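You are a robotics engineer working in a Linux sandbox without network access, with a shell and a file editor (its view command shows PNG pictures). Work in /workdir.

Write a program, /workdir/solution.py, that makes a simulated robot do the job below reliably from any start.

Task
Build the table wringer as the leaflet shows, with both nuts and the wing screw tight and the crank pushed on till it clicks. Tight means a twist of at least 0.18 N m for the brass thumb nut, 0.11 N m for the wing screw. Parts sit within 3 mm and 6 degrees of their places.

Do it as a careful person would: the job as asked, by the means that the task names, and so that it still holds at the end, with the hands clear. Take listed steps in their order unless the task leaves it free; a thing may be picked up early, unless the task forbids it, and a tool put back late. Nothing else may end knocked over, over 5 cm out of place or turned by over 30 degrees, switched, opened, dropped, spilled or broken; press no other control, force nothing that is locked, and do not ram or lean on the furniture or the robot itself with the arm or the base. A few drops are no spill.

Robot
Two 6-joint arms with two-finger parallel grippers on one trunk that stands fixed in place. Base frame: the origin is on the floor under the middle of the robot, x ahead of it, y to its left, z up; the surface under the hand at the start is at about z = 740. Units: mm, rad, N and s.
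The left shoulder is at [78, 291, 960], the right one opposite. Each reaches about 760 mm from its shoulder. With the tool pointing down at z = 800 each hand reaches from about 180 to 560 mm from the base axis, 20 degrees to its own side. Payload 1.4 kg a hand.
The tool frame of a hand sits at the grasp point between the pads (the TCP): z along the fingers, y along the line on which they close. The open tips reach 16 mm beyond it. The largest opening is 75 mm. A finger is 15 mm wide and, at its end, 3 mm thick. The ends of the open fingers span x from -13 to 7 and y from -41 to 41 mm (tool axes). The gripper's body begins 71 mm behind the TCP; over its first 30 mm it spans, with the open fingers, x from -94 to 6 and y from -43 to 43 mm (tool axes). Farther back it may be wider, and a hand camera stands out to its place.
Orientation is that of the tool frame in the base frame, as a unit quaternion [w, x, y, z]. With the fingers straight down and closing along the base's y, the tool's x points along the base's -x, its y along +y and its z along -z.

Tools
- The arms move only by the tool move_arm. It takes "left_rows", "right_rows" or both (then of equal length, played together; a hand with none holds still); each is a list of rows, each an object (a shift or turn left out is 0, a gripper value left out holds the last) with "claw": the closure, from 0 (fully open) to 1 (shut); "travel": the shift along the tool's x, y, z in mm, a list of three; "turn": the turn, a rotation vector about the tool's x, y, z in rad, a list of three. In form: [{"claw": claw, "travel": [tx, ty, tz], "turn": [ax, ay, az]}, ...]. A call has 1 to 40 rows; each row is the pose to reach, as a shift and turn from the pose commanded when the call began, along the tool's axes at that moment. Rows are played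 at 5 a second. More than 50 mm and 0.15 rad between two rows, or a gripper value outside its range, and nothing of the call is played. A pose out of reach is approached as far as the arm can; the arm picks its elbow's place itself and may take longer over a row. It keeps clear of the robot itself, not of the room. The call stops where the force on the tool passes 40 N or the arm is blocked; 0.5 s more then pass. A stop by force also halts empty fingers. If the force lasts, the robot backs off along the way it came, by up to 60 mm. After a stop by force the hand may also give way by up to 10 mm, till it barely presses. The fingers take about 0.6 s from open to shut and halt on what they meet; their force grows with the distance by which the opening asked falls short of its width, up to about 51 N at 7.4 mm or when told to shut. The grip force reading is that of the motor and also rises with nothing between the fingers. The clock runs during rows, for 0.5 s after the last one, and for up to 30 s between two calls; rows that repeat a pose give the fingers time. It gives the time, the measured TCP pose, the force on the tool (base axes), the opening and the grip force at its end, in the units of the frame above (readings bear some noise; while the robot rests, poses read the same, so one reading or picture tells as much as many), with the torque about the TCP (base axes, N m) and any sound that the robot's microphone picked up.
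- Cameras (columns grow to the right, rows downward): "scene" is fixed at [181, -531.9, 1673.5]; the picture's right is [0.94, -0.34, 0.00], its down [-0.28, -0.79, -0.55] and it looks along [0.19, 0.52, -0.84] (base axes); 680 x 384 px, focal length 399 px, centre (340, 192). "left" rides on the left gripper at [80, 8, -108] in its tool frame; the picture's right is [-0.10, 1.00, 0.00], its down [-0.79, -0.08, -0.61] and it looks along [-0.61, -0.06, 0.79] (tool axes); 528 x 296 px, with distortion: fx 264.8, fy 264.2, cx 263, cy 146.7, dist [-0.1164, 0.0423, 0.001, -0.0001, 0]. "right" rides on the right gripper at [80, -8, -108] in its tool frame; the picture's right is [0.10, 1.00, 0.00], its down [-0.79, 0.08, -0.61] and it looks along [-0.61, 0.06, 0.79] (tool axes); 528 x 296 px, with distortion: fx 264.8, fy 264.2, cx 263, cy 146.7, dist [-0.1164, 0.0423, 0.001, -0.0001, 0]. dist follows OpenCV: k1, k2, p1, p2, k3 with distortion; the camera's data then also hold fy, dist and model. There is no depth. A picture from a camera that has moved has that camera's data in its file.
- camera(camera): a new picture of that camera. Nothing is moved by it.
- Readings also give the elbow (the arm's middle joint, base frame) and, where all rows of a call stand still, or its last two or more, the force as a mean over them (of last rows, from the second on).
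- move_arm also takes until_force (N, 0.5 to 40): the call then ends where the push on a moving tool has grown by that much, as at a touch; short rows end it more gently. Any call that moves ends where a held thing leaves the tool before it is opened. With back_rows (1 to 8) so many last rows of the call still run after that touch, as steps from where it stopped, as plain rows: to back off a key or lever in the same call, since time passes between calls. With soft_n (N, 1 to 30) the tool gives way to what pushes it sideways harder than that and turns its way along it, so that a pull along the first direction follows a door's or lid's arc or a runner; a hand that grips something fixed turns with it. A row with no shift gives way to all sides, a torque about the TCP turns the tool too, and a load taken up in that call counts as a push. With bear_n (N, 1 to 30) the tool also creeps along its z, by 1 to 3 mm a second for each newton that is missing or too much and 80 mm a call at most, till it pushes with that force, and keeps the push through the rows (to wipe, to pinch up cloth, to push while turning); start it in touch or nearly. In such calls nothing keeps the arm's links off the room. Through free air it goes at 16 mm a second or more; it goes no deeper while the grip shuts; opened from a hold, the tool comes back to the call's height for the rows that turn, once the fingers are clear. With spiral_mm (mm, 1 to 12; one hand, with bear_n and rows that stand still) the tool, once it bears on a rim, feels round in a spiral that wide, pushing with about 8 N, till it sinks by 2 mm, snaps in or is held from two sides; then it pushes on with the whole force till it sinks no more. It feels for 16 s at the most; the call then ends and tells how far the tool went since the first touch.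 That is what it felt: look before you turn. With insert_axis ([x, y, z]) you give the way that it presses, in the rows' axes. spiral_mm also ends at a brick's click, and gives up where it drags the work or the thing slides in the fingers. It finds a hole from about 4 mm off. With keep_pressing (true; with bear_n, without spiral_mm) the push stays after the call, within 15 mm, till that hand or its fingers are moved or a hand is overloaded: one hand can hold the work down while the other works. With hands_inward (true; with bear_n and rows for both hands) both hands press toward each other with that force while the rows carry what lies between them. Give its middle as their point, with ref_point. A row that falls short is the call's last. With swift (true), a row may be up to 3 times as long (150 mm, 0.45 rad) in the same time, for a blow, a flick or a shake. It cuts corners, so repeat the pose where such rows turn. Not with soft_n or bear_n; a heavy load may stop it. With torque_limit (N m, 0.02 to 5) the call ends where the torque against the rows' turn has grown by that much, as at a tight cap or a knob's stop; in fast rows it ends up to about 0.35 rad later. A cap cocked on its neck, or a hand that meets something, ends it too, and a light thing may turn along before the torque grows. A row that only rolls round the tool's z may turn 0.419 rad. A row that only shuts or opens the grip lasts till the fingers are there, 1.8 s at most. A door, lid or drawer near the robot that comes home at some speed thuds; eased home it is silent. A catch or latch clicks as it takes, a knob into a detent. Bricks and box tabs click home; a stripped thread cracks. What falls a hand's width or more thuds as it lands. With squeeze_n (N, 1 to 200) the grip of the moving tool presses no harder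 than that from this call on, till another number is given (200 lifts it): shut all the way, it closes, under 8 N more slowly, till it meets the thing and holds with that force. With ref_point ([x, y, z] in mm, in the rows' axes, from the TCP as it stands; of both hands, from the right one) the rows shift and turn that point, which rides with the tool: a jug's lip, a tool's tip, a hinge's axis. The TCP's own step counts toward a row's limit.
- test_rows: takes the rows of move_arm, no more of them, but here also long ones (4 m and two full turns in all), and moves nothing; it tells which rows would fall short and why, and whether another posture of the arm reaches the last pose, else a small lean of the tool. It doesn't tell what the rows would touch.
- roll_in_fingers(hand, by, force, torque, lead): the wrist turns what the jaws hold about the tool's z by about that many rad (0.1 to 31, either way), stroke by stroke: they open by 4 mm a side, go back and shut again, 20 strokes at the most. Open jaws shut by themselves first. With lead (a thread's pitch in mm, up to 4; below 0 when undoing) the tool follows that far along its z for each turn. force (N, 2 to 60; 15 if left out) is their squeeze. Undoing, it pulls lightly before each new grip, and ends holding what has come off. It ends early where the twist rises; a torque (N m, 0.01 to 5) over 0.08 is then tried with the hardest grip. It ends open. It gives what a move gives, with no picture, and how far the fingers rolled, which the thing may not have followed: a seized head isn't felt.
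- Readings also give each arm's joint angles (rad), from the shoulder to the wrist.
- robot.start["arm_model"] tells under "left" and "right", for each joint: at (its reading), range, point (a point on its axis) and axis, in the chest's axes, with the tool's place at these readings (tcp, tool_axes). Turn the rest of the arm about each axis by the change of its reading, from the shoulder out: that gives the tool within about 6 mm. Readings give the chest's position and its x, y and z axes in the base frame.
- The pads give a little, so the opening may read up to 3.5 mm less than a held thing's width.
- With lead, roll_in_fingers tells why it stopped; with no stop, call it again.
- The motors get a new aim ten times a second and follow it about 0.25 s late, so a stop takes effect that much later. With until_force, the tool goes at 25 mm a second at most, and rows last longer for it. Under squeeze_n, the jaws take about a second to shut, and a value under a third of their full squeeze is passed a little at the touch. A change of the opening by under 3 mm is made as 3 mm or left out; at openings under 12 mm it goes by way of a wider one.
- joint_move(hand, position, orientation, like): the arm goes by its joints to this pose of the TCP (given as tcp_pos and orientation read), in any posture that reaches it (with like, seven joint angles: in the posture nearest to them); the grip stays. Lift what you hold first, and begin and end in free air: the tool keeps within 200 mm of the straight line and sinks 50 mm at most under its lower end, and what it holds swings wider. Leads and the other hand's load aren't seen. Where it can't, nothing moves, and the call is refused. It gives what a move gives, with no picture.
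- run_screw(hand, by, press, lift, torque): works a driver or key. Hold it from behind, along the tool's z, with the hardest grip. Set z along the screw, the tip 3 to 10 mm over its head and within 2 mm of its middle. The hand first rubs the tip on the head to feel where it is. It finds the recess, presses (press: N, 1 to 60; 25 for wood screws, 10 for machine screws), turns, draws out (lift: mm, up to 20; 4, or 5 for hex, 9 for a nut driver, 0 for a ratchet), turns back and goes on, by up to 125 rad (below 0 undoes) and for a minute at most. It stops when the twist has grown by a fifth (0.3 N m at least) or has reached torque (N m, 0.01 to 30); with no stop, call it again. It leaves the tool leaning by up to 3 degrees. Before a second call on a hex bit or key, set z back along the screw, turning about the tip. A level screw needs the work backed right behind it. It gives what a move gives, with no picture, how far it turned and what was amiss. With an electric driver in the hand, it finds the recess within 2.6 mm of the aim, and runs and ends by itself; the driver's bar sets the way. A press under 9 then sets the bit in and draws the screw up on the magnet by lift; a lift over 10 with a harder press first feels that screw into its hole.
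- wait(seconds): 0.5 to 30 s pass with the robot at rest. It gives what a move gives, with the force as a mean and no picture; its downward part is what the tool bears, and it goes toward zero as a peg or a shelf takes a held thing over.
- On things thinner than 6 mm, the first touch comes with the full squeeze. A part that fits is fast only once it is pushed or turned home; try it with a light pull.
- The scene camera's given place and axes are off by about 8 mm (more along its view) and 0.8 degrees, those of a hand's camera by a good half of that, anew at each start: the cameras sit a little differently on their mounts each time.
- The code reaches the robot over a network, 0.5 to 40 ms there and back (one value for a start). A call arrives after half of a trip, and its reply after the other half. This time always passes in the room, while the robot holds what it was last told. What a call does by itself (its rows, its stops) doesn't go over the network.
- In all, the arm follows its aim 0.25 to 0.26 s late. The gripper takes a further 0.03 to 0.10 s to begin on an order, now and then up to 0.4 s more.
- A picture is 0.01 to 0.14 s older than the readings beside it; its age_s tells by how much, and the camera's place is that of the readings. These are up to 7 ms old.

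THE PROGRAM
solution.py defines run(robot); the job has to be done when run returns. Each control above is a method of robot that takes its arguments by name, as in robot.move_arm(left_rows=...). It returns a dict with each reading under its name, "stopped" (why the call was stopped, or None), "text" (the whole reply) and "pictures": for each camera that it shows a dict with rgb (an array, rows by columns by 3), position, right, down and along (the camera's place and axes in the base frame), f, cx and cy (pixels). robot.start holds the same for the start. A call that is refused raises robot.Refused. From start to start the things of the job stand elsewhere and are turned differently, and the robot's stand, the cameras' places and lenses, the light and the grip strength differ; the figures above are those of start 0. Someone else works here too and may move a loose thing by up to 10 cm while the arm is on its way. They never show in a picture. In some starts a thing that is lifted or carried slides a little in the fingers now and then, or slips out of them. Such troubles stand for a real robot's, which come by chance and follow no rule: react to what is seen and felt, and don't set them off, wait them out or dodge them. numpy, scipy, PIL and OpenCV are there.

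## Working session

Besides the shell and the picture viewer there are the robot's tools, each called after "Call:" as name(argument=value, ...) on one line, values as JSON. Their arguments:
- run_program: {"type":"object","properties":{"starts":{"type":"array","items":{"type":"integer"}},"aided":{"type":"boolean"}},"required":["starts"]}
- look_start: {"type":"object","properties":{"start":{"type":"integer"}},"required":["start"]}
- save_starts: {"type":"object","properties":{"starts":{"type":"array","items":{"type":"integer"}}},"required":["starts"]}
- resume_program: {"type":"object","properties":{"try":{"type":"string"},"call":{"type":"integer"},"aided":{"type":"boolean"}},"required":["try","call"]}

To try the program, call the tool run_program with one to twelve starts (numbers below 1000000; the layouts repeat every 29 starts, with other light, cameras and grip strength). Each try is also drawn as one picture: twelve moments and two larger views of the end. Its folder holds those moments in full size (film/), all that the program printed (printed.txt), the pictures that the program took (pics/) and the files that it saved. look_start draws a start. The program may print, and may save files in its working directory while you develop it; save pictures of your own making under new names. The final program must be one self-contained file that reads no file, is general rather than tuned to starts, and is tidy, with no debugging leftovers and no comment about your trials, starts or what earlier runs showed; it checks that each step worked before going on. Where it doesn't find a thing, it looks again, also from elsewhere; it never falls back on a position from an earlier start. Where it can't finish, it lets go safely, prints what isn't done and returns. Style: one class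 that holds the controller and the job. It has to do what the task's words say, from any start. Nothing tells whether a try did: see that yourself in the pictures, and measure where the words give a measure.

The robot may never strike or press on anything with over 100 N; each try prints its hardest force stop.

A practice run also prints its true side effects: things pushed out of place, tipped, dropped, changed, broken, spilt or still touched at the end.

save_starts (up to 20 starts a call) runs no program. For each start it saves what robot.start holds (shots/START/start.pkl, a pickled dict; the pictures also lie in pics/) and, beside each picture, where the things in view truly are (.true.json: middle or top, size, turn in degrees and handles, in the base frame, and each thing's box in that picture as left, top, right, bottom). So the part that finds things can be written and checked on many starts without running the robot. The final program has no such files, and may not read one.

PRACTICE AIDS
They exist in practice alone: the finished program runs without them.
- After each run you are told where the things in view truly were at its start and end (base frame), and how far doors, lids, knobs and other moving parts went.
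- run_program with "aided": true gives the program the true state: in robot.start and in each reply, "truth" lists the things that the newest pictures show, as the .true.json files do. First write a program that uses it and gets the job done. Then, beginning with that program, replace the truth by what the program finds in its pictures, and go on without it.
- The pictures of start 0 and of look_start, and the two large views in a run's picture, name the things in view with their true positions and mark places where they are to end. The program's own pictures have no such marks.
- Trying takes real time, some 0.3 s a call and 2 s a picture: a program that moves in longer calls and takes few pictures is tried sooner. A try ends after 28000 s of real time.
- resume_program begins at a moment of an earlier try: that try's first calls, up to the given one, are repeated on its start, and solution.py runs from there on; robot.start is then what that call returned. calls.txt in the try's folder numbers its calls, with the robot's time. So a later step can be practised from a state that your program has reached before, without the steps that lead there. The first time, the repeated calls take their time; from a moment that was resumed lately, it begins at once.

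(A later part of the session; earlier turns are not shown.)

```bash
cd /workdir; cat src/c_arm.py src/j_plan.py
```

```text
# ---------------------------------------------------------------------------------------------
# The arm. Its six angles are: turret, shoulder, elbow, wrist pitch, wrist yaw and roll.

DOWN = np.diag([-1.0, 1.0, -1.0, 1.0])
WRIST_TO_TCP = np.array([-44.0, 0.0, -166.3])
JOINT_LIMITS = np.array([1.7, 2.059, 2.9, 1.536, 1.536, 2.059])
UPPER_ARM, FOREARM, FOREARM_BEND = 264.0, np.hypot(245, 60), np.arctan2(60, 245)
LINK_MASSES = ((1.3, (0, 0, 140)), (1.0, (130, 0, 50)), (0.45, (10, 0, -55)),
               (0.4, (0, 0, -20)), (0.7, (-10, 0, -90)))

# The errors of an arm that the filter estimates, and how large they may be at first.
OFFSET, LOCAL, FLEX, STAND, TOOL = (slice(0, 6), slice(6, 12), slice(12, 16), slice(16, 21),
                                    slice(21, 26))
ARM_SPREAD = np.r_[np.array([1.2, 1.2, 1.2, 2.2, 2.2, 2.2]) * DEG, [0.1 * DEG] * 6,
                   np.array([0.1, 0.1, 0.3, 0.5]) * DEG, [7, 7, 5, 0.7 * DEG, 0.7 * DEG],
                   [1, 1, 1, 0.2 * DEG, 0.2 * DEG]]
ARM_USUAL = np.r_[np.zeros(12), np.array([0.05, 0.05, 0.3, 1.0]) * DEG, np.zeros(10)]


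def shoulder(hand):
    return np.array([60.0, 300.0 * SIDE[hand], 960.0])


def links(hand, q):
    """The poses of the five links beyond the turret."""
    q = np.moveaxis(q, -1, 0)
    upper = shift(shoulder(hand)) @ spin("z", q[0]) @ shift(20, 0, 0) @ spin("y", q[1])
    fore = upper @ shift(0, 0, UPPER_ARM) @ spin("y", q[2] - np.pi / 2)
    pitch = fore @ shift(245, 0, 60) @ spin("y", q[3] - np.pi / 2)
    yaw = pitch @ shift(0, 0, -74) @ spin("x", q[4])
    return [upper, fore, pitch, yaw, yaw @ spin("z", q[5])]


def forward(hand, q):
    return links(hand, q)[-1] @ shift(WRIST_TO_TCP) @ DOWN


def inverse(hand, T):
    """The angles for a tool pose, and how far they stay from their limits (below 0: too far)."""
    M = (T @ DOWN)[..., :3, :3]
    wrist = T[..., :3, 3] - M @ WRIST_TO_TCP - shoulder(hand)
    turret = np.arctan2(wrist[..., 1], wrist[..., 0])
    N = spin("z", -turret)[..., :3, :3] @ M
    yaw = -np.arcsin(np.clip(N[..., 1, 2], -1, 1))
    lean = np.arctan2(N[..., 0, 2], N[..., 2, 2])
    roll = np.arctan2(N[..., 1, 0], N[..., 1, 1])
    out = norm(wrist[..., :2]) - 20 + 74 * np.sin(lean)
    up = wrist[..., 2] + 74 * np.cos(lean)
    span = np.hypot(out, up)
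    bend = np.arccos(np.clip((span ** 2 - UPPER_ARM ** 2 - FOREARM ** 2)
                             / (2 * UPPER_ARM * FOREARM), -1, 1))
    lift = np.arctan2(out, up) - np.arctan2(FOREARM * np.sin(bend),
                                            UPPER_ARM + FOREARM * np.cos(bend))
    elbow = bend + FOREARM_BEND
    pitch = lean + np.pi - lift - elbow
    q = np.stack([turret, lift, elbow, pitch, yaw, roll], -1)
    return q, np.min([(JOINT_LIMITS - abs(q)).min(-1), lift + 1.2, (UPPER_ARM + FOREARM - span) / 150], 0)


def joint_span(a, b):
    """Roughly how far the hand goes between two postures."""
    return norm((a - b) * (330, 330, 300, 200, 170, 120))


def true_tool(hand, q, errors):
    """Where the tool truly is when the joints read q."""
    frames = links(hand, q)
    torques = []
    for joint, axis in enumerate((1, 1, 1, 0)):
        lever = sum(mass * (apply(T, centre) - frames[joint][..., :3, 3])
                    for T, (mass, centre) in zip(frames[joint:], LINK_MASSES[joint:]))
        torques.append((np.cross(lever, [0, 0, -9.81e-3]) * frames[joint][..., :3, axis]).sum(-1))
    bent = q + errors[..., OFFSET] + errors[..., LOCAL]
    bent[..., 1:5] += errors[..., FLEX] * np.stack(torques, -1)
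    none = np.zeros(errors.shape[:-1] + (1,))
    stand = about(shoulder(hand), twist(np.concatenate([errors[..., STAND], none], -1)))
    return stand @ forward(hand, bent) @ twist(np.concatenate([errors[..., TOOL], none], -1))


def pointing(hand, x, y, z, yaw, tilt):
    """A tool pose; y and the yaw (degrees) count toward the hand's own side."""
    return flat(x, y * SIDE[hand], yaw * SIDE[hand] * DEG, z) @ spin("y", -tilt * DEG) @ DOWN


PARKED = {hand: pointing(hand, 220, 520, 1020, 40, 10) for hand in HANDS}

# Cuts through a finger: place along the tool's z, reach along its -x, thickness.
FINGER = np.array([(16, -4.5, 2.8), (1, -17, 5.3), (-12, -29, 7.5), (-30, -48, 14.5),
                   (-50, -90, 23), (-65, -94, 29)])
FINGER_BACK = 6.5
CAMERA_MOUNT = {"left": (79.8, 7.9, -108.2, -0.4969, -0.5472, 1.602),
                "right": (79.8, -7.8, -107.0, -0.5339, -0.4835, 1.4159)}


def finger_cuts(width, side):
    """The four corners of each cut through one finger."""
    return np.array([[(x, side * (width / 2 + y), z) for x in (reach, FINGER_BACK) for y in (0, t)]
                     for z, reach, t in FINGER])


@lru_cache(None)
def hand_balls(hand, width):
    """The hand as balls (x, y, z, radius) in the tool's axes."""
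    balls = []
    for z in (14.6, 10, 5, 0, -5, -11, -17, -24, -31, -39, -48, -56):
        reach, thick = (np.interp(-z, -FINGER[:, 0], FINGER[:, k]) for k in (1, 2))
        r = min(thick / 2, 9)
        for x in np.linspace(reach + r, FINGER_BACK - r, int((FINGER_BACK - reach) / (r + 2)) + 1):
            for y in {r, thick - r}:
                balls += [(x, side * (width / 2 + y), z, r) for side in (1, -1)]
    balls += [(x, y, z, 9) for x in np.linspace(-85, -2, 7) for y in np.linspace(-40, 40, 7)
              for z in (-66, -78)]
    balls += [(-44, 0, z, 33) for z in (-105, -130, -155, -180)]
    eye = 8 * SIDE[hand]
    balls += [(x, eye * x / 80, -117, 9) for x in (0, 15, 30, 45, 60, 72)]
    balls.append((87, eye, -117, 21))
    return np.array(balls)


# Balls round the forearm and the wrist: link, centre and radius.
ARM_BALLS = [(1, (x, 0, 60), 38) for x in (40, 90, 140, 195, 245)] + [
    (2, (0, 0, -35), 36), (2, (0, 0, -74), 36), (2, (35, 0, -74), 33), (2, (62, 0, -74), 33)]


    # -- choosing grips, and ways to bring a part from one place to another ---------------------

    @staticmethod
    def resting(thing, pose, cost=0.0):
        """A place from which a thing is lifted, or on which it is set down."""
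        poses = pose @ ALIKE.get(thing.kind, HALF_TURNS)
        return Record(pose=pose, poses=poses, ends=poses, cost=cost, costs=np.zeros(len(poses)),
                      way=np.outer((0, 15, 35, 55), (0, 0, 1)), slack=10, allowed=True, finesse=0, wary=False)

    def source(self, thing):
        """The place where a thing is now, on the table or in the frame."""
        place = self.resting(thing, thing.pose)
        if thing.seat:
            rise = np.linspace(0, thing.seat.free - self.height(thing), 6)
            place.way, place.slack = np.outer(rise, self.frame.pose[:3, :3] @ thing.seat.axis), 6
        elif min(norm((thing.pose[:3, 3] - shoulder(hand))[:2]) for hand in HANDS) > 560:
            place.way = place.way[:3]
        return place

    def seating(self, spot, wary=False):
        """The place of a part in the frame; a wary hand also seeks a good view of the frame."""
        pose, axis = self.frame.pose @ spot.pose, self.frame.pose[:3, :3] @ spot.axis
        swings = np.arange(-90, 91, 10) * DEG
        turns = {"screw": ANY_TURN, "crank": spin("x", swings)}.get(
            spot.kind, ALIKE.get(spot.kind, HALF_TURNS))
        k, drop = grid(range(len(turns)), spot.drops)
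        ends = pose @ turns[k]
        way = np.outer(np.linspace(0, spot.free, int(spot.free / 18) + 2), axis)
        allowed = abs(GRIPS["screw"].tilts) <= 50 if spot.kind == "screw" else True
        return Record(pose=pose, poses=shift(np.outer(drop, axis)) @ ends, ends=ends, cost=0.0,
                      costs=4 * swings[k] ** 2 if spot.kind == "crank" else drop / 45, way=way,
                      slack=6, allowed=allowed, finesse=5, wary=wary and spot.kind != "crank")

    @staticmethod
    def backed(tools, mm):
        """Tool poses drawn back upward, as far as that is square to the fingers' closing."""
        across = tools[..., :3, 1]
        return shift(mm * unit((0, 0, 1) - across * across[..., 2:])) @ tools

    def raised(self, hand, tool, mm):
        """A tool pose drawn back upward; where the arm can't keep its attitude, it leans outward."""
        tool = self.backed(tool, mm)
        tips = apply(tool, (0, 0, 16))
        axis = np.cross(unit((tips - shoulder(hand)) * (1, 1, 0)), (0, 0, 1))
        leaning = about(tips, twist(np.outer(np.arange(0, 36, 5) * DEG, np.r_[0, 0, 0, axis]))) @ tool
        return leaning[np.argmax(np.minimum(self.reach(hand, leaning), 0.05))]

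    def poor_view(self, hand, tools):
        """A cost for tool poses from which the camera sees little of the frame, or sees it flatly."""
        x, y, z = np.moveaxis(apply(inv(tools @ self.mount[hand]) @ self.frame.pose, LANDMARKS), -1, 0)
        seen = (abs(x) < z) & (abs(y) < 0.55 * z) & (y < np.maximum(abs(x) - 0.15 * z, 0))
        tilt = -np.arcsin(tools[..., 2, 0]) / DEG
        return 2.5 * np.maximum(1 - seen.mean(-1) / 0.35, 0) + 2.5 * (np.maximum(tilt - 5, 0) / 25) ** 2

    def shunned(self, hand, tools):
        """A cost for tool poses like those at which something has gone wrong before."""
        cost = np.zeros(tools.shape[:-2])
        for tool in self.mishaps[hand]:
            miss = tools - tool
            cost += 3 * np.maximum(1 - norm(miss[..., :3, 3]) / 60 - norm(norm(miss[..., :3, :3])) / 1.2, 0)
        return cost

    def rate(self, thing, place, exact=True):
        """Finds what each grip costs at a place, for each hand, and in which of its poses."""
        grip, kept = GRIPS[thing.kind], (thing.pose, thing.hand)
        thing.pose, thing.hand = place.pose, None
        drop = norm(place.poses[:, :3, 3] - place.ends[:, :3, 3])[:, None]
        share = np.maximum(1 - drop / np.maximum(norm(place.way), 1e-6), 0)
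        tools = (shift(share[..., None] * place.way) @ place.poses[:, None])[:, None] @ grip.poses[:, None]
        costs = []
        for hand in HANDS:
            ends = np.stack([tools[:, :, 0], tools[:, :, -1], self.backed(tools[:, :, 0], 35)])
            q, margin = inverse(hand, self.aim(hand, ends, 1))
            margin, bend = margin.min(0), q[..., 2].min(0) - FOREARM_BEND
            cost = np.where((margin > 0.01) & place.allowed, place.costs[:, None] + grip.costs / 2
                            + 2 * np.maximum(1 - margin / 0.2, 0) ** 2 + POOR * (margin < 0.04)
                            + place.finesse * np.maximum(1 - bend / 0.95, 0) ** 1.5
                            + self.shunned(hand, tools[:, :, 0]), np.inf)
            if place.wary:
                cost[cost < np.inf] += self.poor_view(hand, tools[cost < np.inf, -2])
            if exact:
                self.add_clearance(hand, thing, tools, cost, grip.width + place.slack)
            else:
                low = apply(tools[:, :, 0], hand_balls(hand, round(grip.width))[::3, :3])[..., 2].min(-1)
                cost[low < TABLE + 2] = np.inf
            costs.append(cost)
        thing.pose, thing.hand = kept
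        place.rated, place.best, place.exact = np.min(costs, 1), np.argmin(costs, 1), exact
        return place

    def add_clearance(self, hand, thing, tools, cost, opening):
        """Adds a cost for lack of room, wherever that may decide between the poses of a grip."""
        done = np.zeros(cost.shape, bool)
        while True:
            best = cost.argmin(0), np.arange(cost.shape[1])
            todo = ~done[best] & np.isfinite(cost[best])
            if not todo.any():
                return
            pick = best[0][todo], best[1][todo]
            paths = np.concatenate([tools[pick], *(self.backed(tools[pick][:, :1], mm)
                                                   for mm in (15, 35))], 1)
            gap = self.clearance(hand, paths[:, 0], opening, [thing], alone=True)
            gap[self.clearance(hand, paths[:, 0], opening, alone=True) < 1] = -FAR
            clear = gap > -0.5
            if clear.any():
                rest = self.clearance(hand, paths[clear, 1:].reshape(-1, 4, 4), opening, [thing], alone=True)
                gap[clear] = np.minimum(gap[clear], rest.reshape(clear.sum(), -1).min(1))
            cost[pick] += np.where(gap > -0.5, 3 * np.maximum(1 - gap / 7, 0) ** 2 + POOR * (gap < 1.5), np.inf)
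            done[pick] = True

    def pick_cost(self, thing):
        return self.rate(thing, self.source(thing)).rated.min()

    def rough_hold(self, thing):
        """The best of the rough holds on a thing, as a hand and a tool pose; None if there is none."""
        best = np.inf, None
        for holds, hand in product((TUGS.get(thing.kind), STRETCHES.get(thing.kind)), HANDS):
            if holds is None or (best[1] and best[2] is not holds):
                continue
            tools = thing.pose @ inv(LYING.get(thing.kind, np.eye(4))) @ holds.poses
            margin = self.reach(hand, np.stack([tools, self.backed(tools, 35)])).min(0)
            costs = np.where(margin > 0.01, holds.costs + 4 * np.maximum(1 - margin / 0.15, 0) ** 2, np.inf)
            order = np.argsort(costs)[:np.isfinite(costs).sum()]
            for chunk in np.array_split(order, len(order) // 100 + 1):
                if len(chunk) and costs[chunk[0]] < best[0]:
                    gap = np.min([self.clearance(hand, self.backed(tools[chunk], mm), holds.width, alone=True)
                                  for mm in (0, 15, 35)], 0)
                    cost = costs[chunk] + np.where(gap > 1, 2 * np.maximum(1 - gap / 7, 0) ** 2, np.inf)
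                    if cost.min() < best[0]:
                        best = cost.min(), (hand, tools[chunk[cost.argmin()]]), holds
        return best[1]

    def handy(self, thing):
        """Whether a hand can get hold of a thing in some way."""
        return np.isfinite(self.pick_cost(thing)) or self.rough_hold(thing) is not None

    def tug_way(self, thing, hand, tool, lift):
        """The shift along the table that brings a roughly held thing to the best place."""
        length, heading = grid(np.arange(30, 241, 30), np.arange(24) * 15 * DEG)
        ways = np.c_[length * np.cos(heading), length * np.sin(heading), 0 * length]
        steps = shift(ways[:, None] * np.r_[1:7, 6][:, None] / 6 + np.outer(np.arange(7) < 6, (0, 0, lift)))
        points = apply(thing.pose, skin(thing.kind, 16))
        room = self.gaps(apply(steps, points).reshape(-1, len(points), 3), [thing]).min(1).reshape(-1, 7)
        now = self.gaps(points[None], [thing]).min()
        good = (room.min(1) > min(now - 2, 15)) & (room[:, -1] > 15)
        good &= apply_planes(self.table, apply(steps[:, -1], points)).max(1) < -10
        good &= self.reach(hand, steps @ tool).min(1) > 0.01
        choices, kept = [], thing.pose
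        spans = norm(apply(steps[:, -1] @ kept, thing.model.middle)[:, :2] - shoulder(hand)[:2])
        wish = np.maximum(abs(spans - 370) - 90, 0) / 25 + length / 150 - np.minimum(room[:, -1], 45) / 30
        for k in np.argsort(np.where(good, wish, np.inf))[:min(good.sum(), 25)]:
            if self.clearance(hand, steps[k] @ tool, TUGS[thing.kind].width, [thing], alone=True).min() > 1:
                thing.pose = steps[k, -1] @ kept
                choices.append((min(self.pick_cost(thing), 8) + wish[k], k))
        thing.pose = kept
        if not choices:
            raise Setback(f"there is no room to move the {thing.kind}")
        return ways[min(choices)[1]]

    def free_spots(self, thing, keep_clear=(), room=22, spacing=30):
        """Poses on the table where a thing has room, with the room that it has there."""
        folds = FOLDS.get(thing.kind, 2)
        turns = np.arange(0, 2 * np.pi / folds - 0.01, spacing * DEG) if folds else [0]
        x, y, yaw = grid(np.arange(190, 640, spacing), np.arange(-600, 601, spacing), turns)
        lying = FLIPPED_CRANK if thing.pose[2, 2] < -0.9 else LYING.get(thing.kind, np.eye(4))
        poses = flat(x, y, yaw) @ shift(-apply(lying, thing.model.middle) * (1, 1, 0)) @ lying
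        points = apply(lying, skin(thing.kind, 20)) * (1, 1, 0) + (0, 0, 8)
        points = apply(poses @ inv(lying), np.unique(points.round(), axis=0))
        gap = np.minimum(self.gaps(points, [thing]), 10 - apply_planes(self.table, points)).min(1)
        for frames, zone in keep_clear:
            for frame in frames:
                gap = np.minimum(gap, outside(apply(inv(frame), points), zone).min(1) - 5)
        return poses[gap > room], gap[gap > room]

    def perches(self, thing):
        """Places on top of the screw's holder, where a finger can get under a board's edge."""
        poses = self.all_of("holder")[0].pose @ spin("z", np.arange(4) * 90 * DEG) @ shift(0, 12, 37.5)
        gaps = self.gaps(apply(poses, thing.model.points[::8]), [thing] + self.all_of("holder"))
        return [self.resting(thing, pose, 0.5) for pose in poses[gaps.min(1) > 10]]

    def stopovers(self, thing, room=22, spacing=30):
        """Places on which a thing may be set down to be gripped anew."""
        poses, gap = self.free_spots(thing, (), room, spacing)
        xy = apply(poses, thing.model.middle)[:, :2]
        spans = np.array([norm(xy - shoulder(hand)[:2]) for hand in HANDS])
        places, taken, toll = [], np.zeros(len(poses), bool), 0.5 if self.movable(thing) else POOR / 2
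        for wish in (spans.max(0), abs(spans[0] - 330), spans.max(0), abs(spans[1] - 330)) * 3:
            if not taken.all():
                k = np.argmin(np.where(taken, np.inf, wish - 2 * np.minimum(gap, 45)))
                here = (norm(xy - xy[k]) < 1) & ~taken
                places += [self.resting(thing, pose, toll + max(22 - size, 0) / 4)
                           for pose, size in zip(poses[here], gap[here])]
                taken |= norm(xy - xy[k]) < 50
        return places + (self.perches(thing) if thing.kind == "board" else [])

    def chain(self, thing, places):
        """The cheapest way from the first of some places to the second: its cost and its legs."""
        while True:
            rated = np.array([place.rated.ravel() + place.cost for place in places])
            legs = rated[:, None] + rated + 2
            costs, before = dijkstra(legs.min(-1), indices=0, return_predecessors=True)
            if before[1] < 0:
                return np.inf, []
            chain = [1]
            while chain[0]:
                chain.insert(0, before[chain[0]])
            if all(places[k].exact for k in chain):
                break
            for k in chain:
                if not places[k].exact:
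                    self.rate(thing, places[k])
        found = []
        for a, b in zip(chain, chain[1:]):
            side, k = np.unravel_index(legs[a, b].argmin(), places[a].rated.shape)
            found.append(Record(hand=HANDS[side], grip=GRIPS[thing.kind].poses[k], cost=legs[a, b].min(),
                                start=places[a], first=places[a].best[side, k],
                                end=places[b], last=places[b].best[side, k]))
        return costs[1], found

    def plan(self, thing, goal, direct=False):
        """The legs (hand, grip, from, to) that bring a thing to a place at the least cost."""
        places = [self.rate(thing, self.source(thing)), self.rate(thing, goal)]
        if not np.isfinite(goal.rated).any():
            raise Setback(f"the place of the {thing.kind} is out of reach")
        cost, legs = self.chain(thing, places)
        for enough, room, spacing in () if direct else ((4.6 + goal.wary, 22, 30), (2 * POOR, 9, 15)):
            if cost > enough:
                places += [self.rate(thing, place, False) for place in self.stopovers(thing, room, spacing)]
                cost, legs = self.chain(thing, places)
        if not legs:
            raise Setback(f"no grips lead the {thing.kind} to its place")
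        return legs
```

```bash
cd /workdir; cat src/l_hands.py src/n_job.py
```

```text
    # -- picking up and putting down ------------------------------------------------------------

    def approach(self, hand, target, tolerance=1.2, tries=3, step=4.0):
        """Goes slowly to a pose, and makes up for what the readings say is missing."""
        if not self.move(hand, target, step, hold=1):
            raise self.halted(hand)
        for _ in range(tries):
            miss = target[:3, 3] - self.tool(hand)[:3, 3]
            if norm(miss) < tolerance:
                break
            self.play(hand, [shift(0.6 * miss * min(1, 4 / norm(miss))) @ self.order[hand]], hold=1)
        if norm((target - self.tool(hand))[:3, 3]) > 10:
            self.mishaps[hand].append(target)
            self.move(hand, self.backed(self.tool(hand), 20), 8)
            raise Setback(f"the {hand} hand does not get to where it was sent")

    def pick(self, thing, leg):
        hand, width = leg.hand, GRIPS[thing.kind].width
        turn = inv(leg.start.pose) @ leg.start.poses[leg.first]

        def target():
            return thing.pose @ turn @ leg.grip

        openings = np.minimum(width + np.array([24, 17, 10, 7]), OPEN)
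        room = [self.clearance(hand, np.array([target(), self.backed(target(), 20)]), w, [thing]).min()
                for w in openings]
        opening = openings[np.argmax(np.minimum(room, 5))]
        self.travel(hand, self.backed(target(), 40), opening)
        self.find_again(thing, hand)
        self.move(hand, self.backed(target(), 16), 12, hold=0)
        self.approach(hand, target(), 1.8, 2)
        self.set_fingers(hand, 0)
        if not width - 4.5 < self.width(hand) < width + 2.5:
            self.set_fingers(hand, opening)
            self.move(hand, self.backed(target(), 40), 10)
            self.doubt(thing, 12, 0.15)
            self.mishaps[hand].append(target())
            raise Setback(f"the grip on the {thing.kind} missed")
        held = inv(self.tool(hand)) @ thing.pose @ turn
        slip = untwist(held @ leg.grip) * (1, 0, 1, 0, 1, 0)
        thing.held = thing.gripped = twist(slip) @ inv(leg.grip)
        if not thing.seat:
            thing.home = self.resting(thing, thing.pose)
        thing.hand, thing.seat, thing.grip, self.load[hand] = hand, None, leg.grip, thing
        self.move(hand, shift(leg.start.way[1:]) @ target(), [8] + [20] * (len(leg.start.way) - 2))
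        self.check_load(hand, self.look(hand))

    def tug(self, thing):
        """Brings a thing that has no proper grip to a better place, by a rough hold."""
        hand, tool = self.rough_hold(thing)
        opening, pressed, grip = TUGS[thing.kind].width, thing.kind in FLAT_THINGS, inv(thing.pose) @ tool
        lift = 60 if thing.model.radius < 70 and abs(tool[2, 1]) < 0.1 else 0
        way = self.tug_way(thing, hand, tool, lift)
        self.travel(hand, self.backed(tool, 35), opening)
        self.find_again(thing, hand)
        tool = thing.pose @ grip
        self.move(hand, self.backed(tool, 14), 12, hold=0)
        self.approach(hand, tool, 1.8, 2)
        if pressed:
            tool = shift(0, 0, -5 - self.clearance(hand, tool[None], opening, alone=True)[0]) @ tool
        else:
            self.set_fingers(hand, 0)
        if self.width(hand) > 0.6 or thing.kind == "pan":
            self.move(hand, shift([(0, 0, lift), way + (0, 0, lift), way]) @ tool, (6, 10, 6))
            thing.pose = shift(way) @ thing.pose
        self.set_fingers(hand, opening)
        self.move(hand, self.backed(self.truly(hand, self.order[hand]), np.array([[15], [70]])), (6, 15))
        thing.lost = True
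        self.collect([self.look(hand)])
        self.recover()

    def find_again(self, thing, hand):
        """Measures the thing that a hand is about to take; if it is hidden from here, from elsewhere."""
        self.settle(hand)
        self.loosen(thing, 1.5, 1.5 / thing.model.radius)
        fit = self.locate(self.look(hand), thing, 0.65, insist=True)
        if not fit.good and fit.count < 20:
            here, opening = self.truly(hand, self.order[hand]), self.opening[hand]
            pic = self.look_at(apply(thing.pose, thing.model.points), [hand])
            fit = self.locate(pic, thing, 0.65, insist=True)
            self.travel(hand, here, opening)
            self.settle(hand)
        if not fit.good:
            thing.lost = True
            raise Setback(f"the {thing.kind} is not where it was")

    def check_load(self, hand, pic):
        """Finds how the thing sits in the fingers; tells whether it could be made out."""
        thing, back, others = self.load[hand], inv(self.mount[hand]), self.occluders(pic, self.load[hand])
        J = untwist(inv(thing.gripped) @ twist(1e-4 * np.eye(6)) @ thing.gripped).T / 1e-4
        spread = J @ np.diag(np.array([1.5, 0.3, 1.2, 0.012, 0.04, 0.012]) ** 2) @ J.T + thing.model.slack
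        fit = fit_edges(pic, thing.model, back @ thing.gripped, spread, others, back @ thing.held,
                        (5, 3, 2.5))
        for scale in (1, 2):
            if fit.share < 0.85 - 0.1 * scale:
                x, z, turn = grid(np.arange(-9, 9.1, 1.5), np.arange(-4.5, 15.1, 1.5),
                                  np.arange(-15, 15.1, 1.5) * scale / np.clip(thing.model.radius, 40, 60))
                slides = inv(thing.held) @ shift(x, 0, z) @ about((0, 0, 8), spin("y", turn)) @ thing.held
                other = seek(pic, thing.model, back @ thing.held, slides, spread, others)
                if other.share > max(fit.share + 0.15, 0.74):
                    fit, thing.gripped = other, self.mount[hand] @ other.T
        if fit.share > 0.6:
            thing.held = self.mount[hand] @ fit.T
        return fit

    def let_go(self, hand, pose, slack, doubt=(2.0, 0.03)):
        """Opens the fingers and draws back; the thing is then expected at a pose."""
        thing = self.load[hand]
        self.set_fingers(hand, self.width(hand) + slack + 2)
        thing.pose, thing.hand, self.load[hand] = pose, None, None
        self.doubt(thing, *doubt)
        tool = self.truly(hand, self.order[hand])
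        self.move(hand, [self.backed(tool, 14), self.backed(tool, 38)], [6, 15], hold=1)
        self.settle(hand)

    def set_down(self, thing, place, pose):
        """Lays a thing down level; one that has turned too far in the fingers, on its lowest edge."""
        hand = thing.hand
        self.travel(hand, shift(place.way[-1]) @ pose @ thing.grip)
        self.settle(hand)
        self.check_load(hand, self.look(hand))
        target = pose @ inv(thing.held)
        if not self.feasible(hand, np.array([target, self.backed(target, 35)]), 0.01):
            target = pose @ thing.grip
            low = [apply(T, thing.model.corners)[:, 2].min() for T in (pose, target @ thing.held)]
            target = shift(0, 0, max(low[0] - low[1], 0)) @ target
        self.move(hand, shift(0, 0, 12) @ target, 12, hold=0)
        self.move(hand, shift(0, 0, -1) @ target, 4, hold=1)
        self.let_go(hand, place.pose, 10, (3, 0.05))
        self.locate(self.look(hand), thing)

    def feasible(self, hand, tools, margin=0.04):
        """Whether a hand, as it is, can take all of some poses."""
        return (self.reach(hand, tools).min() > margin
                and self.clearance(hand, tools, self.width(hand), alone=True).min() > 0)

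    def put_back(self, thing):
        """Sets a thing down where it was taken from, or else on any place that the grip allows."""
        for place in [thing.home] + self.stopovers(thing):
            for pose in place.poses:
                if self.feasible(thing.hand, shift(place.way) @ pose @ thing.grip):
                    return self.set_down(thing, place, pose)
        raise Setback(f"there is no place to put down the {thing.kind}")

    # -- putting parts in -----------------------------------------------------------------------

    def bring(self, thing, goal):
        """Picks a thing up with a grip that suits its goal, if need be by way of other places."""
        for _ in range(8):
            if not self.handy(thing):
                thing.lost = not thing.seat
                raise Setback(f"the {thing.kind} is out of reach")
            if not thing.seat and self.pick_cost(thing) > POOR and self.rough_hold(thing):
                self.tug(thing)
                continue
            leg = self.plan(thing, goal)[0]
            self.pick(thing, leg)
            if leg.end is goal:
                return leg
            self.set_down(thing, leg.end, leg.end.poses[leg.last])
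        raise Setback(f"the {thing.kind} does not get nearer to its place")

    def seat_tool(self, leg, mm):
        """The tool's pose that holds a leg's part at a distance from its seat."""
        return (self.frame.pose @ shift(mm * leg.spot.axis + leg.aside) @ leg.spot.pose @ leg.turn
                @ inv(leg.thing.held))

    def offset(self, leg):
        """The way from the seat to the held part, in the frame's axes."""
        return (inv(self.frame.pose) @ self.tool(leg.hand) @ leg.thing.held - leg.spot.pose)[:3, 3]

    def level(self, leg):
        return self.offset(leg) @ leg.spot.axis

    def advance(self, leg, way, steer=False, step=4, **options):
        """Shifts a part along the frame's axes; the order keeps its lead on the lagging arm.

        Steering also makes up for what the part is off the line into its seat."""
        hand, tool, held = leg.hand, self.tool(leg.hand), leg.thing.held
        motion = shift(self.frame.pose[:3, :3] @ way)
        if steer:
            part, goal = tool @ held, self.seat_tool(leg, self.level(leg)) @ held
            turn = spin("z", 0.6 * yaw_of(goal @ inv(part)) * (leg.thing.model.radius > 70))
            motion = motion @ shift(0.8 * (goal - part)[:3, 3]) @ about(part[:3, 3], turn)
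        here, there = self.aim(hand, np.array([tool, motion @ tool]))
        order = there @ inv(here) @ self.order[hand]
        return self.play(hand, self.line(self.order[hand], [order], step), hold=1, **options)

    def creep(self, leg, axis, mm, steer_above=np.inf, free_above=np.inf):
        """Leads a part down an axis in small steps, to a level; tells whether it got there."""
        levels, step = [self.offset(leg) @ axis], 2.5 if axis[2] else 4.5
        while levels[-1] > mm + 1:
            self.advance(leg, -min(step, levels[-1] - mm + step - 2) * axis, levels[-1] > steer_above)
            levels.append(self.offset(leg) @ axis)
            push = self.reply[leg.hand + "_force"] @ self.frame.pose[:3, :3] @ axis
            patience = 6 if levels[-1] > free_above else 3
            stuck = len(levels) >= patience and levels[-patience] - levels[-1] < 1.5
            if levels[-1] > mm + 1 and (push > 16 or stuck):
                return False
        return True

    def feel(self, leg, mm):
        """Feels round with a part that has caught; tells whether it then sank in below a level."""
        hand = leg.hand
        self.relax(hand)
        way = -leg.spot.axis @ self.frame.pose[:3, :3].T @ self.tool(hand)[:3, :3]
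        self.play(hand, [self.order[hand]], hold=0, bear_n=7, spiral_mm=5, insert_axis=way.tolist())
        self.order[hand] = self.reading(hand)
        self.shake(hand, 0.4 * DEG)
        return self.level(leg) < mm and norm(np.cross(self.offset(leg), leg.spot.axis)) < 8

    def centre(self, leg):
        """Finds the middle of a roller's play between the cheeks by feel; its ends are out of sight."""
        along, ends = np.array([1.0, 0, 0]), []
        self.advance(leg, (leg.spot.touches[0] - 15 - self.level(leg)) * leg.spot.axis)
        for side, mm in ((1, 7), (-1, 19)):
            self.advance(leg, side * mm * along)
            self.creep(leg, -side * along, -18)
            ends.append(self.offset(leg)[0])
        tool, thing = self.tool(leg.hand), leg.thing
        if ends[0] - ends[1] < 22:
            thing.held = thing.gripped = (inv(tool) @ shift(-np.mean(ends) * self.frame.pose[:3, 0])
                                          @ tool @ thing.held)
        self.advance(leg, 12 * along)

    def line_up(self, leg):
        """Looks at the part and the frame together."""
        pic = self.look(leg.hand)
        self.anchor(pic)
        fit = self.check_load(leg.hand, pic)
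        if fit.share < 0.4 and fit.count > 40 and self.level(leg) > leg.spot.touches[0]:
            raise Setback(f"the {leg.thing.kind} can't be made out in the fingers")
        slid = untwist(leg.thing.held @ leg.thing.grip)
        if norm(slid[:3]) + 40 * norm(slid[3:]) > 6 and not self.feasible(
                leg.hand, np.array([self.seat_tool(leg, mm) for mm in (self.level(leg), leg.drop)]), 0.02):
            raise Setback(f"the {leg.thing.kind} has slid in the fingers")

    def lead_in(self, leg):
        """Leads a part past each point at which it may catch; tells whether it got to its seat."""
        spot, end, seen = leg.spot, leg.drop or leg.spot.rest - 1, np.inf
        touches = [touch for touch in spot.touches if touch > end]
        deep = spot.rest + np.clip(min(spot.touches) - spot.rest - 5.5, 2, 4.5)
        deep = max(min(spot.touches) - 12, leg.drop + 4) if leg.drop else deep
        for touch in touches + [end]:
            last, mm = touch == end, max(touch - 6, end)
            if last:
                leg.aside = spot.bias
            way = self.level(leg) - touch - (5 if last else 9)
            count = int(np.ceil((way - 2) / 20))
            clear = all(self.advance(leg, -way / count * spot.axis, True, 6, until_force=22)
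                        for _ in range(count))
            if clear and touch < seen - 40 and not last:
                seen = touch
                self.line_up(leg)
            limits = (-np.inf, np.inf) if last else (touch + 1, touch + 2)
            if not (clear and self.creep(leg, spot.axis, mm, *limits)):
                if self.level(leg) < deep:
                    break
                if not self.feel(leg, max(mm - 3, deep)):
                    return False
            if "roller" in spot.kind and touch == touches[0]:
                self.centre(leg)
        if self.level(leg) < leg.drop - 5 and leg.drop:
            self.advance(leg, (leg.drop - self.level(leg)) * spot.axis, True)
        return True

    def insert(self, thing, leg, spot):
        """Brings a part into its seat, trying a little aside where it catches, and lets go of it."""
        leg.thing, leg.spot, leg.aside = thing, spot, np.zeros(3)
        leg.turn = inv(leg.end.pose) @ leg.end.ends[leg.last]
        leg.drop = norm((leg.end.poses - leg.end.ends)[leg.last][:3, 3])
        hovers = np.array([self.seat_tool(leg, spot.free + more) for more in (24, 12, 0)])
        self.travel(leg.hand, next((T for T in hovers if self.feasible(leg.hand, T[None], 0.06)), hovers[-1]))
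        self.settle(leg.hand)
        try:
            self.line_up(leg)
            self.advance(leg, np.zeros(3), True)
            sight = (self.tool(leg.hand) @ self.mount[leg.hand])[:3, 2] @ self.frame.pose[:3, :3]
            sight = (2.5, 0, 0) if "roller" in spot.kind else unit(sight * (1 - spot.axis))
            for _ in ASIDES:
                leg.aside = np.multiply(ASIDES[thing.snags % len(ASIDES)], sight)
                thing.snags += 1
                if self.lead_in(leg):
                    if spot.kind == "crank":
                        self.relax(leg.hand)
                    pose = self.frame.pose @ shift(spot.rest * spot.axis + leg.aside) @ spot.pose @ (
                        np.eye(4) if spot.kind == "crank" else leg.turn)
                    self.let_go(leg.hand, pose, leg.end.slack)
                    return self.attach(thing, spot, pose)
                self.advance(leg, (spot.touches[0] + 14 - self.level(leg)) * spot.axis, step=6)
                self.settle(leg.hand)
                self.advance(leg, (spot.touches[0] + 12 - self.level(leg)) * spot.axis, True)
            raise Setback(f"the {thing.kind} does not go in")
        except Setback:
            if thing.hand:
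                self.mishaps[leg.hand].append(self.seat_tool(leg, leg.drop))
                self.advance(leg, (spot.free - self.level(leg)) * spot.axis, step=8)
            raise

    def gauge(self, pic, thing, heights):
        """Measures the way from a part's seat to the part, trying some heights.

        Gives that way, or None, and whether the part would have had to show in its seat."""
        anchored = self.anchor(pic)
        back, others = inv(self.eye(pic)), self.occluders(pic, thing)
        axis = self.frame.pose[:3, :3] @ thing.seat.axis
        turns = WOBBLES.get(thing.kind, np.eye(4)[None])
        *sideways, lengthwise, k = grid((-1.5, 0, 1.5), (-1.5, 0, 1.5), np.arange(-4, 4.1), range(len(turns)))
        motions = shift(*np.roll([*sideways, lengthwise], int(thing.seat.axis[0]), 0)) @ turns[k]
        spread = np.diag([1.0] * 3 + [(1 / thing.model.radius) ** 2] * 3) + thing.model.slack
        fits = []
        for height in heights:
            T = back @ shift((height - self.height(thing)) * axis) @ thing.pose
            fits.append(seek(pic, thing.model, T, motions, spread, others))
            if fits[-1].share > 0.8 and fits[-1].count > 35:
                break
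        merits = [(fit.share - 0.1 * (k > 0)) * (fit.count >= 12) for k, fit in enumerate(fits)]
        if max(merits) <= 0.6:
            return None, anchored and fits[0].count > 30
        pose = inv(back) @ fits[np.argmax(merits)].T
        offset = (inv(self.frame.pose) @ pose - thing.seat.pose)[:3, 3]
        thing.pose = (shift((offset @ thing.seat.axis - self.height(thing)) * axis) @ thing.pose
                      @ spin("z", yaw_of(inv(thing.pose) @ pose) * (thing.kind == "screw")))
        return offset, True

    def inspect(self, thing, hand):
        """Tells whether a part sits in its place; a doubt is settled by views from elsewhere."""
        spot, faults, blanks = thing.seat, 0, 0
        heights = np.r_[spot.rest, np.arange(spot.rest + 8, spot.touches[0] + 4, 8)]
        points = apply(thing.pose, thing.model.points)
        for view in range(7):
            offset, exposed = self.gauge(self.look_at(points) if view else self.look(hand), thing, heights)
            if offset is None:
                blanks += exposed
            elif offset @ spot.axis < spot.rest + 6 and norm(offset[:2]) < LOOSE.get(thing.kind, np.inf):
                return True
            else:
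                faults += 1
            if faults == 2 or blanks == 4:
                break
        thing.lost = not faults
        return False

    def turning(self, thing, spot):
        """The hand, the grip and the range of angles with which a nut or screw is best turned."""
        thread, choices = THREADS[thing.kind], []
        angles = np.arange(144) * 5 * DEG
        for hand, tilt in product(HANDS, (0, 10, 20, 30)):
            grip = grips([(0, 0, thread.height)], (0,), (tilt,), 0, (thread.depth,)).poses[0]
            tools = self.frame.pose @ spot.pose @ spin("z", angles[:72]) @ grip
            good = self.reach(hand, np.stack([tools, shift(0, 0, spot.rest) @ tools])).min(0) > 0.07
            if good.any():
                good[good] = self.clearance(hand, tools[good], thread.opening, [thing], alone=True) > 4
                runs = np.flatnonzero(np.r_[True, ~np.tile(good, 2), True]) - 1
                k = np.diff(runs).argmax()
                low, high = angles[runs[k] + 1], angles[runs[k + 1] - 1]
                arc = min(high - low, np.pi)
                arc -= (arc + 1e-6) % thread.sector - 1e-6
                choices.append(Record(hand=hand, grip=grip, arc=arc, low=(low + high - arc) / 2,
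                                      merit=arc / DEG - tilt))
        best = max(choices, key=lambda choice: choice.merit, default=None)
        return best if best and best.arc > 85 * DEG else None

    def tighten(self, thing, spot):
        """Turns a nut or screw down, stroke by stroke, till it resists with the twist asked for."""
        thread, way = THREADS[thing.kind], self.turning(thing, spot)
        if way is None:
            raise Setback(f"no hand can turn the {thing.kind}")
        hand, middle, high = way.hand, way.low + way.arc / 2, way.low + way.arc + 0.05

        def tools(angles):
            at = shift(thing.pose[:3, 3]) @ spin("z", yaw_of(self.frame.pose) + angles)
            return at @ way.grip

        def arc(a, b, step):
            return self.aim(hand, tools(np.linspace(a, b, int(abs(b - a) / step) + 2)[1:]))

        self.travel(hand, self.raised(hand, tools(middle), 35), thread.opening)
        self.settle(hand)
        self.gauge(self.look(hand), thing, [self.height(thing)])
        self.approach(hand, tools(middle), 2, 1, 8)
        angle, friction, held, tight = middle, [], True, False
        for stroke in range(int((self.height(thing) + 6) / PITCH * 2 * np.pi / way.arc)):
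            if stroke % 5 == 4:
                self.gauge(self.look(hand), thing, [self.height(thing)])
            start = high - (high - yaw_of(inv(self.frame.pose) @ thing.pose)) % thread.sector
            self.play(hand, arc(angle, start, 0.26), hold=1, swift=True)
            self.set_fingers(hand, 0, squeeze_n=30)
            angle, held = start, self.width(hand) > thread.least
            if held:
                step = 0.13 if self.height(thing) > 2 else 0.08
                free = self.play(hand, arc(start, way.low, step), hold=0, torque_limit=0.15)
                angle = way.low if free else middle + wrap(yaw_of(self.tool(hand) @ inv(tools(middle))))
                friction += [self.reply[hand + "_torque"][2]] * free
                enough, twists = np.clip(np.median(friction + [0.1]), 0.05, 0.2) + thread.twist, [0]
                while not (tight or free) and angle > way.low - 0.1:
                    angle -= 0.05
                    self.move(hand, tools(angle), hold=1)
                    twists.append(self.reply[hand + "_torque"][2])
                    tight = min(twists[-2:]) >= enough
            self.set_fingers(hand, thread.opening, squeeze_n=200)
            sunk = min(PITCH * (start - angle) / 2 / np.pi, max(self.height(thing), 0))
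            thing.pose = shift(0, 0, -sunk) @ thing.pose @ spin("z", angle - start)
            if tight or not held:
                break
        self.play(hand, arc(angle, middle, 0.11), hold=0)
        self.move(hand, self.raised(hand, tools(middle), 35), 8)
        if not held:
            thing.sits = self.inspect(thing, hand)
        if not tight:
            raise Setback(f"the {thing.kind} does not get tight")

    def pushing(self, crank, spot):
        """The best way to push on the crank's hub, as a leg; None if there is none."""
        tools, axis = self.frame.pose @ spot.pose @ PUSHES.poses, self.frame.pose[:3, 0]
        ways, best = shift(np.outer((-2, 30, -45), axis))[:, None] @ tools, (np.inf, None)
        for hand in HANDS:
            margin = self.reach(hand, ways).min(0)
            for k in np.argsort(np.where(margin > 0.04, PUSHES.costs + 2 * np.maximum(
                    1 - margin / 0.25, 0) ** 2, np.inf))[:min((margin > 0.04).sum(), 60)]:
                gap = self.clearance(hand, ways[:2, k], 0, [crank] + self.all_of("wooden roller"), alone=True)
                cost = PUSHES.costs[k] + 2 * max(1 - margin[k] / 0.25, 0) ** 2 + 3 * max(
                    1 - gap.min() / 15, 0) ** 2
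                if gap.min() > 4 and cost < best[0]:
                    best = cost, Record(hand=hand, spot=spot, aside=np.zeros(3), turn=np.eye(4), cost=cost,
                                        thing=Record(held=inv(PUSHES.poses[k]), model=crank.model))
        return best[1]

    def click_home(self, crank, spot):
        """Pushes the crank, which hangs loosely on its shaft, along the shaft till it clicks."""
        leg = self.pushing(crank, spot)
        if leg is None:
            raise Setback("no hand can push the crank home")
        self.travel(leg.hand, self.seat_tool(leg, 30), 0)
        self.settle(leg.hand)
        self.anchor(self.look(leg.hand))
        for _ in range(28):
            if (not self.advance(leg, -4 * spot.axis, True, 3) or self.clicked or self.level(leg) < -14
                    or self.reply[leg.hand + "_force"] @ self.frame.pose[:3, 0] > 33):
                break
        self.move(leg.hand, self.seat_tool(leg, 30), 8)
        crank.sits = self.inspect(crank, leg.hand)
        if not (crank.sits and self.clicked):
            raise Setback("the crank does not click home")

    def height(self, thing):
        """How far a part in the frame is known to be from its seat."""
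        return apply(inv(self.frame.pose), thing.pose[:3, 3]) @ thing.seat.axis - (
            thing.seat.pose[:3, 3] @ thing.seat.axis)

    def install(self, spot):
        """Brings one part to its seat, and sees to it that it sits there."""
        thing = next((thing for thing in self.things if thing.seat is spot), None)
        if thing is None or not (thing.sits or np.isinf(self.pick_cost(thing))):
            thing = thing or min((t for t in self.all_of(spot.kind) if not t.seat), key=self.pick_cost)
            leg, self.clicked = self.bring(thing, self.seating(spot, wary=True)), False
            self.insert(thing, leg, spot)
            thing.sits = spot.kind == "crank" or self.inspect(thing, leg.hand)
            if not thing.sits:
                raise Setback(f"the {thing.kind} does not sit in its place")
            if not spot.rest and spot.kind != "crank":
                thing.pose = shift(0, 0, -self.height(thing)) @ thing.pose
        if spot.kind in THREADS:
            self.tighten(thing, spot)
        elif spot.kind == "crank" and not self.clicked:
            self.click_home(thing, spot)

    # -- the job --------------------------------------------------------------------------------

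    def search(self, tries):
        """Looks for the things that have fallen or were moved, beginning where they were last."""
        lost = [thing.pose[:3, 3] for thing in self.things if thing.lost]
        if any(map(self.missing, GROUPS)):
            away = norm(CELLS[:, None, :2] - np.array(lost)[:, :2]).min(1) if lost else abs(CELLS[:, 1]) / 8
            self.comb(np.exp(-(away / 110) ** 2) + 0.03 * np.exp(-(away / 350) ** 2), [], tries)

    def recover(self):
        """Frees a hand that was stopped, puts back what a hand holds, and finds what is lost."""
        jolted, self.jolted = self.jolted, set()
        for hand in jolted:
            self.move(hand, self.raised(hand, self.tool(hand), 45), 8, until_force=18)
        for thing in filter(None, self.load.values()):
            self.put_back(thing)
        if jolted:
            self.refind_frame()
        self.search(12)
        for thing in self.things:
            if thing.lost and thing.seat:
                thing.lost = False
                thing.sits = self.inspect(thing, "left")
        lacking = [kind for group in GROUPS for kind in self.missing(group)]
        if lacking:
            raise Setback("not found: " + ", ".join(lacking))
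        self.tell_ends(*self.all_of("wooden roller"))

    def persist(self, action, *arguments, tries=7):
        """Does a step; after a setback it puts things in order and begins the step anew."""
        for attempt in range(1, tries + 1):
            try:
                self.recover()
                return action(*arguments)
            except Setback as setback:
                print(f"Setback: {setback}.")
                if attempt == tries:
                    raise

    def release(self, hand):
        """Puts back what a hand holds; failing that, lowers it on to whatever is under it."""
        try:
            self.put_back(self.load[hand])
        except Setback:
            if self.load[hand]:
                self.move(hand, shift(0, 0, TABLE - self.tool(hand)[2, 3]) @ self.tool(hand), 5, until_force=15)
                self.let_go(hand, self.tool(hand) @ self.load[hand].held, 10)

    def withdraw(self):
        """Sets down what the hands hold, and takes them out of the way."""
        for hand in sorted(HANDS, key=lambda hand: not self.load[hand]):
            try:
                if self.load[hand]:
                    self.release(hand)
                self.go(hand, PARKED[hand])
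            except Setback as setback:
                print(f"The {hand} hand stays where it is: {setback}.")

    def work(self):
        """Does the job, or tells what is left of it."""
        spots = [spot for step in STEPS for spot in step]
        try:
            self.learn_cameras()
            self.survey()
            self.persist(self.place_frame)
            while spots:
                self.persist(self.install, spots[0])
                spots.pop(0)
            print("The wringer is built.")
        except Exception as trouble:
            print(f"Stopped, as {trouble}. Not done: " + ", ".join(spot.kind for spot in spots) + ".")
        self.withdraw()
```

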